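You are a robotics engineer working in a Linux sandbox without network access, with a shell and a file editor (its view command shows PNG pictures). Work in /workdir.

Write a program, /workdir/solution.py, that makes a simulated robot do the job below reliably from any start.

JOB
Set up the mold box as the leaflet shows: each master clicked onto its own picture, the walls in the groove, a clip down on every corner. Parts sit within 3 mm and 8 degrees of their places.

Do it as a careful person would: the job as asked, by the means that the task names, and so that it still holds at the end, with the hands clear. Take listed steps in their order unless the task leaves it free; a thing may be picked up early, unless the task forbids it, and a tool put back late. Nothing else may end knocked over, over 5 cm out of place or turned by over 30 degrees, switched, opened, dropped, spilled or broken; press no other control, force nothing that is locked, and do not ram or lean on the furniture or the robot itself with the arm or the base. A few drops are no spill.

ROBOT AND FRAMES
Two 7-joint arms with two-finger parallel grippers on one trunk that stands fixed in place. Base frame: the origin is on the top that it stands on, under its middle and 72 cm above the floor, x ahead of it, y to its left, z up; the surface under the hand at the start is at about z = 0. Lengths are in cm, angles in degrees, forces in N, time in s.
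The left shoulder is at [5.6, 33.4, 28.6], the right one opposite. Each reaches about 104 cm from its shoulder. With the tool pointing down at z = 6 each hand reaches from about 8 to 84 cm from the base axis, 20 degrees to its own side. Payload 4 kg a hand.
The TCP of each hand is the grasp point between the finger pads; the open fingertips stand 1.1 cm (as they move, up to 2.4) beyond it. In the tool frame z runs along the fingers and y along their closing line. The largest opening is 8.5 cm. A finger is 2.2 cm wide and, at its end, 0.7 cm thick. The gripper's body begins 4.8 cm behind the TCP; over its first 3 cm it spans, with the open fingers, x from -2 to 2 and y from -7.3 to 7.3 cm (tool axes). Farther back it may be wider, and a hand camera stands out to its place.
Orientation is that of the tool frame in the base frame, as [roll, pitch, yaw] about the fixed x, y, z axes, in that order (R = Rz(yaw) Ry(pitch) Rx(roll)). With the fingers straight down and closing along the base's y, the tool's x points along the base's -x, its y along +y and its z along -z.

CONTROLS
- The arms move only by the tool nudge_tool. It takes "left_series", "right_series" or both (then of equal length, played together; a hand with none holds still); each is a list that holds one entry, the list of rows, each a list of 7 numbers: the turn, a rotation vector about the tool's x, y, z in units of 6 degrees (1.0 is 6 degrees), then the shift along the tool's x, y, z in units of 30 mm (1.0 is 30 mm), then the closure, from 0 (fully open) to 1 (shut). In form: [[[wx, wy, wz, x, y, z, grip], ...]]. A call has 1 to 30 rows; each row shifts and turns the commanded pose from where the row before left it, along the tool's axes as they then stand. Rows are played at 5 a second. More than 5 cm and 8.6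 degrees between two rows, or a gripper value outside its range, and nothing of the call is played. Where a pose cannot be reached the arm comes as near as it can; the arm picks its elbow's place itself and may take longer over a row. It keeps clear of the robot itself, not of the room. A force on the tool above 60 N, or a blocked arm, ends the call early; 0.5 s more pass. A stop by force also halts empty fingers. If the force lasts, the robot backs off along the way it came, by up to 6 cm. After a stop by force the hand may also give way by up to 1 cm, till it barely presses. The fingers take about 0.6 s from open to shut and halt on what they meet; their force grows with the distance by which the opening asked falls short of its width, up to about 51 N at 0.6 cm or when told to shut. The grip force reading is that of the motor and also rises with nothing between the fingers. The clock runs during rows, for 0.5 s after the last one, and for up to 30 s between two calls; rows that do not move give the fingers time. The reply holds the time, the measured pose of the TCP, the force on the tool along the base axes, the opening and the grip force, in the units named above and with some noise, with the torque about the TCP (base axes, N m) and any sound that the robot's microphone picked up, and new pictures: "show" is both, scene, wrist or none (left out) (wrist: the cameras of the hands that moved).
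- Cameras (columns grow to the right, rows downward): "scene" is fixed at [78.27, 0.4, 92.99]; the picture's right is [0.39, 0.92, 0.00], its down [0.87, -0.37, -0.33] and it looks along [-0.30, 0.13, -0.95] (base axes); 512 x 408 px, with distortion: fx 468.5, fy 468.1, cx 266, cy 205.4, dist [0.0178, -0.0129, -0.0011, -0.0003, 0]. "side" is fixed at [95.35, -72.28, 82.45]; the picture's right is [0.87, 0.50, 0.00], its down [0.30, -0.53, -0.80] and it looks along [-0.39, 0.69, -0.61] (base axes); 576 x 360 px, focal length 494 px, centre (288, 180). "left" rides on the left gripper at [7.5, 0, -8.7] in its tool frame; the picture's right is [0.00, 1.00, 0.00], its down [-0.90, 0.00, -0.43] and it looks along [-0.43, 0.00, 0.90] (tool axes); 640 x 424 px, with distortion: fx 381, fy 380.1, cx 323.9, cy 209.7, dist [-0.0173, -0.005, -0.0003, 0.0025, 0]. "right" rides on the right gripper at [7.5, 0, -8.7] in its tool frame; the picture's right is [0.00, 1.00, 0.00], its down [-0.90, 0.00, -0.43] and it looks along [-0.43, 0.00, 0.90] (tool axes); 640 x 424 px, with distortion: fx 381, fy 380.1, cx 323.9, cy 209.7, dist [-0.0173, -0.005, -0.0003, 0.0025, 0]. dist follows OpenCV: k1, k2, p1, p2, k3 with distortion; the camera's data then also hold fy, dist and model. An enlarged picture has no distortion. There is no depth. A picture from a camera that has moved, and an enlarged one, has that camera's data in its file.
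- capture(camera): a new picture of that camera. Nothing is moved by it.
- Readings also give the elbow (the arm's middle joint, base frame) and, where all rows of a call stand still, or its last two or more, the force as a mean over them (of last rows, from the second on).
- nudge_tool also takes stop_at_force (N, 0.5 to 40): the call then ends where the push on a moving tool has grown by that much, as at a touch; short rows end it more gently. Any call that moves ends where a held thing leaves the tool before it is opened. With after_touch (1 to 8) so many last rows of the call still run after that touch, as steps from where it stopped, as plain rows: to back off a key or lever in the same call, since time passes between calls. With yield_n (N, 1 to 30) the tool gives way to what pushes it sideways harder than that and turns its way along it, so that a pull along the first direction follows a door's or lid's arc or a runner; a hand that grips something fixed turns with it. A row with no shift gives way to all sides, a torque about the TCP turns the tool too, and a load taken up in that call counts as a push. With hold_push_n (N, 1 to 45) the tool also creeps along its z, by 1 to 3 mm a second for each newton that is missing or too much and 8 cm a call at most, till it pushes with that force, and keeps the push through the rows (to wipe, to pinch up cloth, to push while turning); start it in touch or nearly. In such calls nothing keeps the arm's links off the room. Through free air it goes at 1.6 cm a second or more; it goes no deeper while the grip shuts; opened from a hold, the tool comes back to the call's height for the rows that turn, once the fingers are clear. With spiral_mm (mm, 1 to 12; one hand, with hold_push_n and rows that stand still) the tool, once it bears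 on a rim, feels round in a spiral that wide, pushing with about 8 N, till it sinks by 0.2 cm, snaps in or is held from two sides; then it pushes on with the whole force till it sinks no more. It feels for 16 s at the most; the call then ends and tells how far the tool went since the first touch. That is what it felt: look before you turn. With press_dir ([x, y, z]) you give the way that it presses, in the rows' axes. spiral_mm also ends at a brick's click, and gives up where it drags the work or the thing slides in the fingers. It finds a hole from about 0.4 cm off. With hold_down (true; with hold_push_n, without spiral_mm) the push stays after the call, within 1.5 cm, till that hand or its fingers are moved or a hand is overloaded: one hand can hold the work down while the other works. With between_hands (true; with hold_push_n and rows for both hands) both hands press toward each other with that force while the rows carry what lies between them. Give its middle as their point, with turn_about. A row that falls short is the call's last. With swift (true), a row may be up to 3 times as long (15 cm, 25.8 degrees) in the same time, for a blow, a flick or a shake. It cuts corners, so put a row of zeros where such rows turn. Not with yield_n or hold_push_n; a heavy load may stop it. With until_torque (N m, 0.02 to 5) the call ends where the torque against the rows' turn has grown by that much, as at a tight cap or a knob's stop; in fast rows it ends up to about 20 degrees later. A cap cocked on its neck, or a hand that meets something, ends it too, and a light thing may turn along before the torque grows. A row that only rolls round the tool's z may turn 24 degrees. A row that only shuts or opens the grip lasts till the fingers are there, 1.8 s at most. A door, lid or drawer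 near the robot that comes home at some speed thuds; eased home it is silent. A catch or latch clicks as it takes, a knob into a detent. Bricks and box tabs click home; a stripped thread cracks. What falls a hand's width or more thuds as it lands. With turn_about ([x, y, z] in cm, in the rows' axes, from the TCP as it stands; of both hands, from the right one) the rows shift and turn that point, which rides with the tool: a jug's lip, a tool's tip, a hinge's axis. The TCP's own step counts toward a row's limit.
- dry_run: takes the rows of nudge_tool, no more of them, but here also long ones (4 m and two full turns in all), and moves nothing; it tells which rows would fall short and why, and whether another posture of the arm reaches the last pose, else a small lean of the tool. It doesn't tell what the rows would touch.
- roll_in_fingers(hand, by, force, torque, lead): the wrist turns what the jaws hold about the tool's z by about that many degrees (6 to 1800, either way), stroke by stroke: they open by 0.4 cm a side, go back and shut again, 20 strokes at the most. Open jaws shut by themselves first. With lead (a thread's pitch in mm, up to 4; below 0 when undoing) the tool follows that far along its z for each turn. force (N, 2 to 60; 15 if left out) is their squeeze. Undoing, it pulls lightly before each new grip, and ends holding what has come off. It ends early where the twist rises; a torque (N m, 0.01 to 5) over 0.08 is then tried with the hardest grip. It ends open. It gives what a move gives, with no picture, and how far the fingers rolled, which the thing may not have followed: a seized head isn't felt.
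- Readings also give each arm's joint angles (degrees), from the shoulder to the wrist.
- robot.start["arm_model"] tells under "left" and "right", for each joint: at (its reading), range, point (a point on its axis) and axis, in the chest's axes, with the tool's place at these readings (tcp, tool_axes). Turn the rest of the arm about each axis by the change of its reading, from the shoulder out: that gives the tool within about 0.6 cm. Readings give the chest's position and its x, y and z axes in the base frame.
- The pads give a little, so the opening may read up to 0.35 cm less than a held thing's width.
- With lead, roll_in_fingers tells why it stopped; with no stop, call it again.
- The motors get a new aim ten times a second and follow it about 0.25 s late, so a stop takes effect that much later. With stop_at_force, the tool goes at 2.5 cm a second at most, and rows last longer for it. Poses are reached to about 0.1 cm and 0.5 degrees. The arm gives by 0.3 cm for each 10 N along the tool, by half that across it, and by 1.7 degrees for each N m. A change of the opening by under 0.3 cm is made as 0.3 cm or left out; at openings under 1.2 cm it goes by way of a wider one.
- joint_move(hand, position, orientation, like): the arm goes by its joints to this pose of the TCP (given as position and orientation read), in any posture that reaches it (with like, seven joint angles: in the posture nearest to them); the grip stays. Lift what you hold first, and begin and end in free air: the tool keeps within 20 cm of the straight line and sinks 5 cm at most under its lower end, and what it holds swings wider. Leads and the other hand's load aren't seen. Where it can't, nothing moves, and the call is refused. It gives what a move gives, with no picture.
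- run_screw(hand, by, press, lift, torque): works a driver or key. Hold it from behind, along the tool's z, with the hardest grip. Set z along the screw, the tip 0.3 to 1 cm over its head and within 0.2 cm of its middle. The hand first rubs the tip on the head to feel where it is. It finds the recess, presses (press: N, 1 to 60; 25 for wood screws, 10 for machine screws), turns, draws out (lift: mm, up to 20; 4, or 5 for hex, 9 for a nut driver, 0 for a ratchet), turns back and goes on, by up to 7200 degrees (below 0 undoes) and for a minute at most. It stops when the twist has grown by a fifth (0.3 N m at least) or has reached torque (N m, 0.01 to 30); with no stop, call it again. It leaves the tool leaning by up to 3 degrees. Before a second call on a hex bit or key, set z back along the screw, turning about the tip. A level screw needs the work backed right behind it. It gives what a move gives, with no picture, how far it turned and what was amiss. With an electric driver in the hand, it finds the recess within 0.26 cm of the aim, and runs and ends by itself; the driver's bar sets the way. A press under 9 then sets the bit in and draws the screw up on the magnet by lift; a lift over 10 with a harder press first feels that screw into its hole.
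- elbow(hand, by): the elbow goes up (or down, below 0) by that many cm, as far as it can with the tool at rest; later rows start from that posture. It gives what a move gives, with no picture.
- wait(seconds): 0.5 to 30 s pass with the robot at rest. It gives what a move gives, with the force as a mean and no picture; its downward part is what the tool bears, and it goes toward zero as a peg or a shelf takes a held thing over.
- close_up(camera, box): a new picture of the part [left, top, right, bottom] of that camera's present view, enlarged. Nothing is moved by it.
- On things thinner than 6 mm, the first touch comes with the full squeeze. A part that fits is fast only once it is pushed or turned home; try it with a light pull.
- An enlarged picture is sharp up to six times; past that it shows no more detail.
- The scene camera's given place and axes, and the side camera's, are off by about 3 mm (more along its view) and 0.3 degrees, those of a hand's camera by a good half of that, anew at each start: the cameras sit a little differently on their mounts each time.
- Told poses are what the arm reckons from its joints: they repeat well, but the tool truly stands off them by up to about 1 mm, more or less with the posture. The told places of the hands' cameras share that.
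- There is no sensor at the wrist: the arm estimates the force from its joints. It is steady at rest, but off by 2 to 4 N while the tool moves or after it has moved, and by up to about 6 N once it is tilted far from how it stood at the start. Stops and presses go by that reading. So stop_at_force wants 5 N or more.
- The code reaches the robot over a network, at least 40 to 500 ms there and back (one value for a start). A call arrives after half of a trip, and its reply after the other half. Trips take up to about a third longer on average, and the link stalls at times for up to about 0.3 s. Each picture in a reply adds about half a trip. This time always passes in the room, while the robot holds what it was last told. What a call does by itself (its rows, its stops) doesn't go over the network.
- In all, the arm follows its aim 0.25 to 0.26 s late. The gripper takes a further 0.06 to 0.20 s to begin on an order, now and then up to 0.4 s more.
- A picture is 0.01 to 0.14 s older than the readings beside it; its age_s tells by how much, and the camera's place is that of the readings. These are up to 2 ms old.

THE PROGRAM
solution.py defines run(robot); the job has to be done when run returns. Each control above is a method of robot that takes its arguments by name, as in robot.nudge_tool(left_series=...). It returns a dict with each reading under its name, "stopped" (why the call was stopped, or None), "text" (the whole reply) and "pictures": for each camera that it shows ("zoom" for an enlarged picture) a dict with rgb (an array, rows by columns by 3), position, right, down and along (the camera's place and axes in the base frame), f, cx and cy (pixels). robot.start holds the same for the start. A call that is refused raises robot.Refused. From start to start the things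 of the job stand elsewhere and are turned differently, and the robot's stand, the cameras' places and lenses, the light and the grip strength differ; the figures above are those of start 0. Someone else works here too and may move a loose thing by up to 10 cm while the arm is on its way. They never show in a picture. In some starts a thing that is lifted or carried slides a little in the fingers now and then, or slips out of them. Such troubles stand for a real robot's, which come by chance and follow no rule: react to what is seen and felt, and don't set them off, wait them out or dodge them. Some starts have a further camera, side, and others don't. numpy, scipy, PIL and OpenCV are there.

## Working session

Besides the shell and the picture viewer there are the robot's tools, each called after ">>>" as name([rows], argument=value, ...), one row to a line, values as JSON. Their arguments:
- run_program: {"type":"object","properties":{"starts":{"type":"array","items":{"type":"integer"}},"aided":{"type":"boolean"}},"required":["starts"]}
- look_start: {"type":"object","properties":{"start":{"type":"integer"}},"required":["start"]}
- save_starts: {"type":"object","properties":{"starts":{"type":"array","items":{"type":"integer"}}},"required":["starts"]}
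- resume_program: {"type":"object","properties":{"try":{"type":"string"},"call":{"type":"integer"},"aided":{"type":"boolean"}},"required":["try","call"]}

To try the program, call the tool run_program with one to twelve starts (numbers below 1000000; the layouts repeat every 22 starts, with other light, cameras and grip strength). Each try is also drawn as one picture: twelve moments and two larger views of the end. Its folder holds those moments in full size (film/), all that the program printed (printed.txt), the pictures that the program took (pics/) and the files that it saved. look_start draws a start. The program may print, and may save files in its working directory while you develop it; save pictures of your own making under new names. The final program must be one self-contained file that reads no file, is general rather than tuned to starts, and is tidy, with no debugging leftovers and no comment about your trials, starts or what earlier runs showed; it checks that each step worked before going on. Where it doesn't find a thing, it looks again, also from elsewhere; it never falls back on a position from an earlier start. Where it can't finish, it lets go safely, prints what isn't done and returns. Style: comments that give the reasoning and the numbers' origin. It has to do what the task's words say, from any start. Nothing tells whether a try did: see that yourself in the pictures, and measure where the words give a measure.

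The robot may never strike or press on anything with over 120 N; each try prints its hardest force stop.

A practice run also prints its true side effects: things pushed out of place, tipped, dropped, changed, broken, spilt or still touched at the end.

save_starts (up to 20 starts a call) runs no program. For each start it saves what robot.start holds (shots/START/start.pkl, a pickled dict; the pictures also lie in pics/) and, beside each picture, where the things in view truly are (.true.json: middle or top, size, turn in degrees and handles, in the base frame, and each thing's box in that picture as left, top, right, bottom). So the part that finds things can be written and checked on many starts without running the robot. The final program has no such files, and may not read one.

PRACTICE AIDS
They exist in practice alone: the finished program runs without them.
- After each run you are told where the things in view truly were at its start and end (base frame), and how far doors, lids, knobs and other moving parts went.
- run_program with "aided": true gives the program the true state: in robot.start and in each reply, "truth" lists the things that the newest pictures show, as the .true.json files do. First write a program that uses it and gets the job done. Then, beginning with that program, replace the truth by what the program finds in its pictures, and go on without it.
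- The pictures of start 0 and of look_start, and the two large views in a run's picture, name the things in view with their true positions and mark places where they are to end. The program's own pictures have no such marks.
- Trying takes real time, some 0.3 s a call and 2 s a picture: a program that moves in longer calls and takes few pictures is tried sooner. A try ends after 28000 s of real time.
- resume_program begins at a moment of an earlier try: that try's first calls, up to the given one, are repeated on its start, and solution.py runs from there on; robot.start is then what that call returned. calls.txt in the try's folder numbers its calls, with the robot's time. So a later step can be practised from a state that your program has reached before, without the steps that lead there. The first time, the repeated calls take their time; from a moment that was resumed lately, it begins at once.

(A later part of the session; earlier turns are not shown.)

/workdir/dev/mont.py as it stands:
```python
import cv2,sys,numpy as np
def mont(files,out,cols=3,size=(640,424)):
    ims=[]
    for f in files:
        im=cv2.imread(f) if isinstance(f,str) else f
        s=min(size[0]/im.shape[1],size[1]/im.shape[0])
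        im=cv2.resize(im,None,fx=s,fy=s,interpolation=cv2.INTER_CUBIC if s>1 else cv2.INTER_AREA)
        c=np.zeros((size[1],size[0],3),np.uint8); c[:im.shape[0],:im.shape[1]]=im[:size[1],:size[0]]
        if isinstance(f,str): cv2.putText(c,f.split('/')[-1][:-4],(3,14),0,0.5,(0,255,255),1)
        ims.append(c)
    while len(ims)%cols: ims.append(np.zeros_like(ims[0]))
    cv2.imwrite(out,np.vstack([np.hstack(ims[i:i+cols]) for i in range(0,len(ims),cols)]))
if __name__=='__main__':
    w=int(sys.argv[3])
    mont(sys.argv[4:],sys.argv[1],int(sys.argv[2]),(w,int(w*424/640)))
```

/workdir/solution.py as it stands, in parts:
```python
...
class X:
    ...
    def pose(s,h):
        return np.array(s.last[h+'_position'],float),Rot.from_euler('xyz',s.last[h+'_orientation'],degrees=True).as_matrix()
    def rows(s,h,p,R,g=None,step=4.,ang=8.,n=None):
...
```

```bash
mkdir -p /workdir/src; cd /workdir; cat > src/00_head.py <<'E'
"""Set up the mold box: masters onto their pegs, walls into the groove, clips on the corners.

Everything is located by fitting the edges of small 3-D models to pictures. Lengths are in
cm and angles in degrees; a part's frame sits in its middle, with z up when it is upright.
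"""
import itertools

import cv2
import numpy as np
from scipy.spatial.transform import Rotation

E
cat > src/10_pose.py <<'E'

# ---------------------------------------------------------------------------------- poses

X, Y, Z = np.eye(3)
DOWN = np.diag([-1.0, 1.0, -1.0])  # the tool's axes with the fingers down, closing along y


def unit(v):
    return v / np.maximum(np.linalg.norm(v, axis=-1, keepdims=True), 1e-12)


def turn(vector):
    """The rotation matrix of a rotation vector in degrees."""
    return Rotation.from_rotvec(vector, degrees=True).as_matrix()


def turn_vector(R):
    return Rotation.from_matrix(R).as_rotvec(degrees=True)


def angle_between(a, b):
    return np.degrees(np.arccos(np.clip(unit(a) @ unit(b), -1, 1)))


def swing(a, b):
    """The rotation vector that takes direction a to direction b by the shortest way."""
    axis = np.cross(a, b)
    if np.linalg.norm(axis) < 1e-9:
        axis = np.cross(a, X if abs(unit(a)[0]) < 0.9 else Y)
    return unit(axis) * angle_between(a, b)


def heading(v):
    return np.degrees(np.arctan2(v[1], v[0]))


class Pose:
    """A rigid placement; a @ b chains two of them, and pose(points) maps points."""

    def __init__(self, p=(0, 0, 0), R=np.eye(3)):
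        self.p, self.R = np.array(p, float), np.array(R, float)

    def __matmul__(self, other):
        return Pose(self(other.p), self.R @ other.R)

    def __call__(self, points):
        return np.asarray(points, float) @ self.R.T + self.p

    def inverse(self):
        return Pose(-self.R.T @ self.p, self.R.T)

    def shifted(self, step):
        return Pose(self.p + step, self.R)

    def tilt(self):
        return angle_between(self.R[:, 2], Z)

    def levelled(self):
        return Pose(self.p, turn(swing(self.R[:, 2], Z)) @ self.R)


def flat(x, y, z, yaw=0.0):
    return Pose((x, y, z), turn(yaw * Z))


class Box:
    """An oriented box, as an obstacle or as something that hides edges."""

    def __init__(self, pose, half):
        self.pose, self.half = pose, np.array(half, float)

    @staticmethod
    def between(low, high):
        low, high = np.array(low, float), np.array(high, float)
        return Box(Pose((low + high) / 2), abs(high - low) / 2)

    def moved(self, pose):
        return Box(pose @ self.pose, self.half)

    def hides(self, points, eye):
        """For each point, whether the box cuts its line of sight from the eye."""
        back = self.pose.inverse()
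        start = back(eye)
        ray = back(points) - start
        ray[abs(ray) < 1e-9] = 1e-9
        a, b = (-self.half - start) / ray, (self.half - start) / ray
        enter, leave = np.minimum(a, b).max(1), np.maximum(a, b).min(1)
        return (enter < leave) & (enter < 1) & (leave > 0)


def gap(ours, theirs):
    """A lower bound of the least distance between two sets of boxes (separating axes)."""
    Ra, pa, ha = (np.array(v)[:, None] for v in zip(*[(b.pose.R.T, b.pose.p, b.half) for b in ours]))
    Rb, pb, hb = (np.array(v)[None] for v in zip(*[(b.pose.R.T, b.pose.p, b.half) for b in theirs]))
    Ra, Rb = np.broadcast_arrays(Ra, Rb)
    crossed = np.cross(Ra[:, :, :, None], Rb[:, :, None]).reshape(*Ra.shape[:2], 9, 3)
    axes = np.concatenate([Ra, Rb, unit(crossed + 1e-9 * Z)], axis=2)
    reach = sum((abs(axes @ R.swapaxes(2, 3)) * h[:, :, None]).sum(3) for R, h in ((Ra, ha), (Rb, hb)))
    return (abs(axes @ (pb - pa)[..., None])[..., 0] - reach).max(2).min()

E
cat > src/20_shapes.py <<'E'

# --------------------------------------------------------------------------------- models
# All sizes were measured in enlarged pictures from a calibrated hand camera.

BOARD_TOP = 1.0  # the board lies on the table, whose top is z = 0
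PLATE_HALF = (7.5, 5.75, 0.7)
GROOVE_X, GROOVE_Y = 6.0, 4.25  # the groove's middle lines
GROOVE_HALF, GROOVE_DEPTH = 0.27, 0.8
PEG_X = {"heart": -3.7, "star": 0.0, "drop": 3.7}
PEG_HEIGHT = 0.5
SOCKET_HALF = 0.315
MASTER_HALF = 0.55
WALL_HALF = 2.4
CLIP_HALF, CLIP_SLOT = 0.8, 1.0  # half its height; the depth of its crossed slots


def rectangle(a, b, centre=(0, 0)):
    return np.array([(a, b), (-a, b), (-a, -b), (a, -b)], float) + centre


def arc(centre, radius, start, end):
    a = np.radians(np.linspace(start, end, int(abs(end - start) / 14) + 1))
    return np.c_[np.cos(a), np.sin(a)] * radius + centre


def heart_outline():
    lobe = arc((0.69, 0.535), 0.815, -41.0, 147.8)
    return np.vstack([[(0, -1.5)], lobe, lobe[-2::-1] * (-1, 1)])


def star_outline():
    a = np.radians(90 + 36 * np.arange(10))
    return np.c_[np.cos(a), np.sin(a)] * np.tile([1.58, 0.86], 5)[:, None]


def drop_outline():
    return np.vstack([[(0, 1.6)], arc((0, -0.4), 1.08, 147.3, 392.7)])


def ring(outline, z):
    return np.c_[outline, np.full(len(outline), z)]


def loft(*rings):
    """The edges (start, end, normal, normal) of a solid through rings that run anticlockwise
    and are listed from the bottom up."""
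    n = len(rings[0])
    sides = [unit(np.cross(np.roll(a, -1, 0) - a, b - a)) for a, b in zip(rings, rings[1:])]
    faces = [np.tile(-Z, (n, 1)), *sides, np.tile(Z, (n, 1))]
    edges = []
    for k, a in enumerate(rings):
        edges += zip(a, np.roll(a, -1, 0), faces[k], faces[k + 1])
    for a, b, side in zip(rings, rings[1:], sides):
        edges += zip(a, b, side, np.roll(side, 1, 0))
    return edges


def drawn(outline, z, normal=Z):
    """The edges of a figure in a level face."""
    points = ring(outline, z)
    return [(a, b, normal, normal) for a, b in zip(points, np.roll(points, -1, 0))]


class Shape:
    """Points along a thing's edges, and the prisms (outline, bottom, top) that it is made of."""

    CELL = 0.04  # the grid on which the thing hides its own edges
    ROUND = np.cos(np.radians(25))  # faces that meet at a flatter angle form a curved side

    def __init__(self, edges, prisms=(), spacing=0.15, symmetry=(np.eye(3),)):
        rows = []
        for a, b, n1, n2 in edges:
            length = np.linalg.norm(b - a)
            count = max(1, round(length / spacing))
            rows += [(a + (b - a) * (i + 0.5) / count, (b - a) / length, n1, n2, length / count)
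                     for i in range(count)]
        self.points, self.tangents, self.n1, self.n2, self.lengths = map(np.array, zip(*rows))
        meet = (self.n1 * self.n2).sum(1)
        self.curved = (meet > self.ROUND) & (meet < 0.9999)
        self.corners = np.array([p for edge in edges for p in edge[:2]])
        self.box = Box.between(self.corners.min(0), self.corners.max(0))
        self.radius = np.linalg.norm(self.corners, axis=1).max()
        self.symmetry = symmetry
        self.solid = None
        if prisms:
            self.cells = int(self.radius / self.CELL) + 2
            self.solid = np.zeros((2 * self.cells,) * 3, bool)
            for outline, bottom, top in prisms:
                layer = np.zeros(self.solid.shape[:2], np.uint8)
                cv2.fillPoly(layer, [self.cell(outline)[:, ::-1].astype(np.int32)], 1)
                # Shrunk by a cell, so that a face doesn't hide its own edges.
                layer = cv2.erode(layer, np.ones((3, 3), np.uint8)) > 0
                self.solid[layer, self.cell(bottom) + 1:self.cell(top)] = True

    def cell(self, points):
        return np.clip(np.floor(np.divide(points, self.CELL)).astype(int) + self.cells,
                       0, 2 * self.cells - 1)

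    def visible(self, eye):
        """Which edge points show from an eye given in the thing's frame."""
        rays = unit(eye - self.points)
        a, b = (rays * self.n1).sum(1), (rays * self.n2).sum(1)
        seen = np.where(self.curved, a * b < 0, np.maximum(a, b) > 0.02)
        if self.solid is not None:
            steps = np.arange(0.1, 1.5 * self.radius, 0.14)[:, None, None]
            seen[seen] = ~self.solid[tuple(self.cell(self.points[seen] + steps * rays[seen]).T)].any(1)
        return seen

    def lowest(self, pose):
        return pose(self.corners)[:, 2].min()

    def nearest_twin(self, pose, other):
        """Of the poses in which the thing looks the same, the one turned most like the other."""
        return max((Pose(pose.p, pose.R @ S) for S in self.symmetry),
                   key=lambda twin: np.trace(twin.R.T @ other.R))


def turns_about_z(count):
    return [turn(360 / count * i * Z) for i in range(count)]


def master_shape(outline, socket=True, symmetry=1):
    edges = loft(ring(outline, -MASTER_HALF), ring(outline, MASTER_HALF))
    if socket:
        edges += drawn(rectangle(SOCKET_HALF, SOCKET_HALF), -MASTER_HALF, -Z)
    return Shape(edges, [(outline, -MASTER_HALF, MASTER_HALF)], symmetry=turns_about_z(symmetry))


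def clip_shape():
    """A square cap with rounded edges, on four chamfered legs."""
    roof = CLIP_SLOT - CLIP_HALF
    edges = loft(ring(rectangle(1.28, 1.28), roof), ring(rectangle(1.28, 1.28), CLIP_HALF - 0.03))
    prisms = [(rectangle(1.3, 1.3), roof, CLIP_HALF)]
    for centre in rectangle(0.79, 0.79):
        leg = rectangle(0.51, 0.51, centre)
        foot = rectangle(0.31, 0.31, centre)
        edges += [edge for edge in loft(ring(foot, -CLIP_HALF), ring(leg, 0.2 - CLIP_HALF), ring(leg, roof))
                  if edge[3][2] < 0.5]  # but not the leg's top, which lies against the cap
        prisms += [(leg, 0.2 - CLIP_HALF, roof), (foot, -CLIP_HALF, 0)]
    return Shape(edges, prisms, symmetry=turns_about_z(4))


def wall_shape(half_length):
    """A pane 5 mm thick, chamfered all round at the bottom and along its sides at the top."""
    levels = [(half_length - 0.15, 0.1, -WALL_HALF), (half_length, 0.25, 0.15 - WALL_HALF),
              (half_length, 0.25, WALL_HALF - 0.1), (half_length, 0.15, WALL_HALF)]
    return Shape(loft(*[ring(rectangle(a, b), z) for a, b, z in levels]), spacing=0.3,
                 symmetry=turns_about_z(2))


def plate_shape():
    """The rim, both lips of the groove and the three pictures; the frame is in the top face."""
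    edges = drawn(rectangle(*PLATE_HALF[:2]), 0)
    for lip in (-GROOVE_HALF, GROOVE_HALF):
        edges += drawn(rectangle(GROOVE_X + lip, GROOVE_Y + lip), 0)
    for name, outline in OUTLINES.items():
        edges += drawn(0.985 * outline + (PEG_X[name], 0), 0)
    return Shape(edges, spacing=0.3)


OUTLINES = {"heart": heart_outline(), "star": star_outline(), "drop": drop_outline()}
SHAPES = {
    "heart": master_shape(OUTLINES["heart"]),
    "star": master_shape(OUTLINES["star"], symmetry=5),
    "drop": master_shape(OUTLINES["drop"]),
    "clip": clip_shape(),
    "long wall": wall_shape(6.25),
    "short wall": wall_shape(3.95),
}
PLATE = plate_shape()
BOARD = Shape(drawn(rectangle(30, 16), 0), spacing=1.5)

E
cat > src/30_vision.py <<'E'

# --------------------------------------------------------------------------------- vision

class View:
    """A picture without distortion, and the pose of its camera (right, down, along)."""

    def __init__(self, picture, correction=Pose(), blockers=()):
        rgb = np.ascontiguousarray(picture["rgb"], np.uint8)
        self.f = picture["f"]
        self.centre = np.array([picture["cx"], picture["cy"]]) - 0.5  # pixels count from a corner
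        if "dist" in picture:
            K = np.array([[self.f, 0, self.centre[0]], [0, self.f, self.centre[1]], [0, 0, 1]])
            lens = K.copy()
            lens[1, 1] = picture.get("fy", self.f)
            rgb = cv2.undistort(rgb, lens, np.array(picture["dist"], float), None, K)
        self.rgb = rgb
        self.smooth = cv2.GaussianBlur(rgb.astype(np.float32), (0, 0), 0.9)
        self.size = np.array(rgb.shape[1::-1])
        u, _, vt = np.linalg.svd(np.array([picture["right"], picture["down"], picture["along"]]).T)
        self.told = Pose(picture["position"], u @ vt)
        self.camera = self.told @ correction
        self.blockers = list(blockers)

    def project(self, points):
        local = (points - self.camera.p) @ self.camera.R
        return self.f * local[..., :2] / np.maximum(local[..., 2:], 1e-3) + self.centre

    def ray(self, pixel):
        return unit(self.camera.R @ np.append((pixel - self.centre) / self.f, 1))

    def on_level(self, pixel, z):
        ray = self.ray(pixel)
        return self.camera.p + ray * (z - self.camera.p[2]) / ray[2]

    def shows(self, points):
        pixels = self.project(points)
        seen = ((pixels > 3) & (pixels < self.size - 4)).all(1)
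        for box in self.blockers:
            seen &= ~box.hides(points, self.camera.p)
        return seen

    def sample(self, pixels, image=None):
        pixels = np.asarray(pixels, np.float32)
        return cv2.remap(self.smooth if image is None else image, pixels[..., 0], pixels[..., 1],
                         cv2.INTER_LINEAR, borderMode=cv2.BORDER_REPLICATE)


EDGE_STEP = 3.0  # grey levels a pixel at which a step counts as half an edge; grain gives 1


def edge_offsets(shape, pose, view, reach):
    """Looks across each visible model edge, by about reach cm, for an edge in the picture.

    Returns the points, the direction in space in which each was measured, how far off the
    picture's edge lies (cm), how clear it is (0 to 1) and the length that the point stands for.
    """
    index = np.flatnonzero(shape.visible(pose.inverse()(view.camera.p)))
    index = index[view.shows(pose(shape.points[index]))]
    points = pose(shape.points[index])
    if len(points) == 0:
        return points, points, *np.zeros((3, 0))
    pixels = view.project(points)
    along = view.project(points + 0.01 * shape.tangents[index] @ pose.R.T) - pixels
    scale = view.f / np.maximum((points - view.camera.p) @ view.camera.R[:, 2], 1.0)
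    lengths = shape.lengths[index] * np.minimum(np.linalg.norm(along, axis=1) / (0.01 * scale), 1)
    along = unit(along)
    across = along[:, ::-1] * (1, -1)
    spread = np.maximum(reach * scale, 1.2)[:, None]
    steps = np.arange(-int(2.2 * spread.max()) - 3, int(2.2 * spread.max()) + 4)
    lines = pixels[:, None] + steps[:, None] * across[:, None]
    profile = sum(view.sample(lines + side * along[:, None]) for side in (-2, 0, 2)) / 3
    slope = np.linalg.norm(profile[:, 2:] - profile[:, :-2], axis=2) / 2
    before, here, after = slope[:, :-2], slope[:, 1:-1], slope[:, 2:]
    peak = (here >= before) & (here > after)
    offsets = steps[2:-2] + 0.5 * (before - after) / np.minimum(before - 2 * here + after, -1e-6)
    clear = peak * here ** 2 / (here ** 2 + EDGE_STEP ** 2) * np.exp(-0.5 * (offsets / spread) ** 2)
    best = np.arange(len(points)), clear.argmax(1)
    normals = across @ view.camera.R[:, :2].T
    rays = points - view.camera.p
    normals -= np.outer((normals * rays).sum(1) / (rays @ view.camera.R[:, 2]), view.camera.R[:, 2])
    return points, normals, np.where(peak[best], offsets[best], 0) / scale, clear[best], lengths


class Fit:
    """A pose and how well the pictures bear it out.

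    quality is the share of the model's visible edges that were found. merit ranks rival
    poses: it is the length of edge found less the length of edge missed.
    """

    def __init__(self, shape, pose, views, tolerance=0.04):
        found = [edge_offsets(shape, pose, view, tolerance)[3:] for view in views]
        clear, lengths = (np.concatenate(v) for v in zip(*found))
        self.pose = pose
        self.length = lengths.sum()
        self.quality = clear @ lengths / max(self.length, 1e-6)
        self.merit = (self.quality - 0.45) * self.length


def refine(shape, pose, views, reaches, freedom=np.eye(6)):
    """Draws the model's edges onto the pictures' edges, searching less far in each round.

    The rows of freedom span the allowed motions (turn in radians, shift; base axes).
    """
    for reach in reaches:
        points, normals, offsets, clear, lengths = (
            np.concatenate(v) for v in zip(*[edge_offsets(shape, pose, view, reach) for view in views]))
        if len(points) < 8:
            break
        J = np.c_[np.cross(points - pose.p, normals), normals] @ freedom.T
        step = np.zeros(len(freedom))
        for _ in range(4):
            weights = lengths * clear / (1 + ((offsets - J @ step) / (0.4 * reach)) ** 2)
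            # The damping holds still what the edges in view don't determine.
            H = J.T @ (J * weights[:, None]) + 0.02 * reach * np.eye(len(freedom))
            step = np.linalg.solve(H, J.T @ (weights * offsets))
        step = step @ freedom
        pose = Pose(pose.p + step[3:], turn(np.degrees(step[:3])) @ pose.R)
    return pose


SLIDING = np.eye(6)[2:5]  # what lies on a level surface only turns about z and shifts in x and y
COARSE, FINE = (0.2, 0.14, 0.1, 0.07), (0.07, 0.05, 0.035, 0.025, 0.025)
BINS = 8  # edge directions that the searches tell apart


def edge_maps(image, blur):
    """For each of BINS directions, how near each pixel is to an edge that runs that way."""
    gx, gy = (cv2.Sobel(image, cv2.CV_32F, *order, scale=1 / 8) for order in ((1, 0), (0, 1)))
    xx, yy, xy = (gx * gx).sum(2), (gy * gy).sum(2), (gx * gy).sum(2)
    strength, direction = xx + yy, 0.5 * np.arctan2(2 * xy, xx - yy) + np.pi / 2
    strength = strength / (strength + (2 * EDGE_STEP) ** 2)
    return np.array([cv2.GaussianBlur(strength * np.cos(direction - np.pi * k / BINS) ** 12, (0, 0), blur)
                     for k in range(BINS)], np.float32)


def direction_bins(along):
    return np.round(np.arctan2(along[..., 1], along[..., 0]) * BINS / np.pi).astype(int) % BINS


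def sphere(count):
    """Directions spread evenly over the sphere."""
    z = 1 - (2 * np.arange(count) + 1) / count
    a = np.pi * (3 - 5 ** 0.5) * np.arange(count)
    return np.c_[np.sqrt(1 - z * z) * np.cos(a), np.sqrt(1 - z * z) * np.sin(a), z]


def search(shape, view, near, slack, count):
    """The likeliest poses of a small part that lies within slack cm of near, turned any way.

    The picture is re-projected to look straight at the part. Its edges as seen from each
    direction (12 degrees apart) are then tried at every roll (10 degrees apart) and shift.
    """
    scale = 12  # pixels a centimetre
    distance = np.linalg.norm(near - view.camera.p)
    axes = turn(swing(view.camera.R[:, 2], near - view.camera.p)) @ view.camera.R
    shifts = int(slack * scale)
    half = int(1.2 * shape.radius * scale) + shifts + 2
    grid = (np.mgrid[-half:half + 1, -half:half + 1][::-1].transpose(1, 2, 0) / scale) @ axes[:, :2].T + near
    blurred = cv2.GaussianBlur(view.smooth, (0, 0), 0.35 * view.f / distance / scale)
    maps = edge_maps(view.sample(view.project(grid), blurred), 0.8)
    maps = (maps - 0.12) * view.shows(grid.reshape(-1, 3)).reshape(grid.shape[:2])
    windows = np.lib.stride_tricks.sliding_window_view(maps, (2 * shifts + 1,) * 2, axis=(1, 2))
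    rolls = turn(np.outer(np.arange(0, 360, 10), Z))
    guesses = []
    for eye in sphere(290):
        if np.arctan2(eye[1], eye[0]) % (2 * np.pi) > 2 * np.pi / len(shape.symmetry):
            continue
        seen = np.flatnonzero(shape.visible(eye * distance))
        facing = rolls @ turn(swing(eye, -Z))
        points = shape.points[seen] @ facing.swapaxes(1, 2)
        along = shape.tangents[seen] @ facing.swapaxes(1, 2)
        weights = (shape.lengths[seen] * np.linalg.norm(along[0, :, :2], axis=1)).astype(np.float32)
        cells = np.round(scale * points[..., :2] / (1 + points[..., 2:] / distance)).astype(int) + half - shifts
        scores = np.einsum("rnij,n->rij", windows[direction_bins(along), cells[..., 1], cells[..., 0]], weights)
        for R, score in zip(facing, scores):
            row, column = np.unravel_index(score.argmax(), score.shape)
            place = near + axes[:, :2] @ (column - shifts, row - shifts) / scale
            guesses.append((score[row, column], Pose(place, axes @ R)))
    guesses.sort(key=lambda guess: -guess[0])
    return distinct(shape, [pose for _, pose in guesses[:40 * count]], count)


def alike(shape, a, b, distance=0.4, angle=20):
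    twin = shape.nearest_twin(a, b)
    return (np.linalg.norm(a.p - b.p) < distance
            and np.trace(twin.R.T @ b.R) > 1 + 2 * np.cos(np.radians(angle)))


def distinct(shape, poses, count):
    kept = []
    for pose in poses:
        if len(kept) < count and not any(alike(shape, pose, other) for other in kept):
            kept.append(pose)
    return kept

E
cat > dev/build.sh <<'E'
#!/bin/bash
# usage: build.sh [extra files]  -> solution.py
cd /workdir; cat src/*.py "$@" > solution.py; cat src/*.py > dev/lib.py
E
chmod +x dev/build.sh; dev/build.sh
cat > dev/util.py <<'E'
from lib import *
import json,glob,pickle,time,sys
def load(f):
    d=json.load(open(f[:-4]+'.json')); d['rgb']=cv2.imread(f)[:,:,::-1].copy(); return d
def overlay(view,items,label=''):
    im=view.rgb[:,:,::-1].copy()
    for shape,pose,col in items:
        i=np.flatnonzero(shape.visible(pose.inverse()(view.camera.p))); P=pose(shape.points[i]); P=P[view.shows(P)] if len(P) else P
        for u in view.project(P): cv2.circle(im,tuple(np.round(u*8).astype(int)),10,col,-1,cv2.LINE_AA,3)
    cv2.putText(im,label,(4,22),0,.7,(0,255,255),2)
    return im
def desc(p): return f"{np.round(p.p,2)} yaw {heading(p.R[:,0]):.1f} tilt {p.tilt():.1f}"
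E
cat > dev/t1.py <<'E'
from util import *
from mont import mont
x,=pickle.load(open('dev/cal7.pkl','rb')); corr=Pose(x[3:6],Rotation.from_rotvec(x[:3]).as_matrix())
ims=[]
for f,k,c in [('007_start2/pics/030','star',[37.9,-12.5,1.6]),('007_start2/pics/037','star',[37.9,-12.5,1.6]),('007_start2/pics/041','star',[37.9,-12.5,1.6]),('007_start2/pics/048','heart',[63.9,-26.4,1.6]),('007_start2/pics/052','heart',[63.9,-26.4,1.6]),('005_start2/pics/003','drop',[67.2,1.6,.6]),('005_start2/pics/006','drop',[67.2,1.6,.6]),('005_start2/pics/017','clip',[41.1,2.2,1.8]),('005_start2/pics/014','clip',[41.1,2.2,1.8]),('009_start2/pics/205','clip',[55.7,-5.4,3.7]),('008_start2/pics/108','heart',[51,-3.8,3.3]),('009_start2/pics/059','star',[50.7,2.4,3.2])]:
    v=View(load(f'runs/{f}_zoom.png'),corr); S=SHAPES[k]; t0=time.time()
    g=search(S,v,np.array(c)+[.3,-.2,.2],.8,16); t1=time.time()
    fits=sorted([Fit(S,refine(S,p,[v],COARSE+FINE),[v]) for p in g],key=lambda f:-f.merit)
    b=fits[0]; o=[f for f in fits if not alike(S,f.pose,b.pose)][0]
    print(k,f'{t1-t0:.1f} {time.time()-t1:.1f}',desc(b.pose),f'q {b.quality:.2f} m {b.merit:.1f} | next',desc(o.pose),f'{o.quality:.2f} {o.merit:.1f}')
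    ims.append(overlay(v,[(S,b.pose,(0,255,0))]))
mont(ims,'view/a.png',4,(480,318))
E
python3 dev/t1.py
```

```text
star 0.1 0.1 [ 37.74 -12.45   1.46] yaw -173.0 tilt 0.6 q 0.99 m 5.5 | next [ 37.74 -12.44   1.46] yaw 151.0 tilt 179.4 0.83 4.8
star 0.1 0.2 [ 37.7  -12.44   1.46] yaw -29.1 tilt 0.2 q 0.96 m 8.8 | next [ 37.7  -12.44   1.46] yaw 78.9 tilt 179.8 0.86 8.0
star 0.1 0.2 [ 37.62 -12.4    1.47] yaw -29.1 tilt 0.2 q 0.94 m 8.5 | next [ 37.62 -12.4    1.47] yaw 6.9 tilt 179.8 0.86 8.0
heart 0.4 0.1 [ 63.84 -26.31   1.55] yaw 72.1 tilt 0.3 q 0.96 m 7.5 | next [ 63.84 -26.31   1.55] yaw -107.9 tilt 179.7 0.85 6.9
heart 0.4 0.1 [ 63.84 -26.33   1.53] yaw 71.9 tilt 0.4 q 0.97 m 7.7 | next [ 63.84 -26.33   1.53] yaw -108.1 tilt 179.6 0.86 7.0
drop 0.4 0.1 [67.19  1.51  0.62] yaw -154.2 tilt 179.8 q 0.91 m 7.0 | next [67.19  1.51  0.61] yaw 25.8 tilt 0.1 0.91 5.8
drop 0.4 0.1 [67.24  1.55  0.57] yaw -154.3 tilt 179.7 q 0.91 m 6.6 | next [67.24  1.55  0.58] yaw 25.8 tilt 0.2 0.91 5.4
clip 0.2 0.2 [41.14  2.23  1.79] yaw 151.6 tilt 0.6 q 0.90 m 9.9 | next [41.58  2.28  1.52] yaw 62.1 tilt 20.1 0.66 3.2
clip 0.2 0.2 [41.12  2.24  2.03] yaw 151.4 tilt 0.2 q 0.99 m 5.5 | next [41.15  2.17  2.09] yaw -28.2 tilt 171.1 0.52 3.2
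clip 0.2 0.2 [55.74 -5.28  3.78] yaw 86.1 tilt 90.8 q 0.78 m 8.8 | next [55.76 -5.35  3.36] yaw 86.5 tilt 91.8 0.55 3.0
heart 0.4 0.1 [50.88 -3.77  3.32] yaw 88.7 tilt 23.0 q 0.95 m 7.2 | next [50.89 -3.77  3.32] yaw -91.3 tilt 157.0 0.85 6.6
star 0.1 0.1 [50.87  2.33  3.09] yaw 162.3 tilt 168.7 q 0.86 m 4.6 | next [50.87  2.33  3.1 ] yaw 53.9 tilt 11.2 0.90 4.0
```

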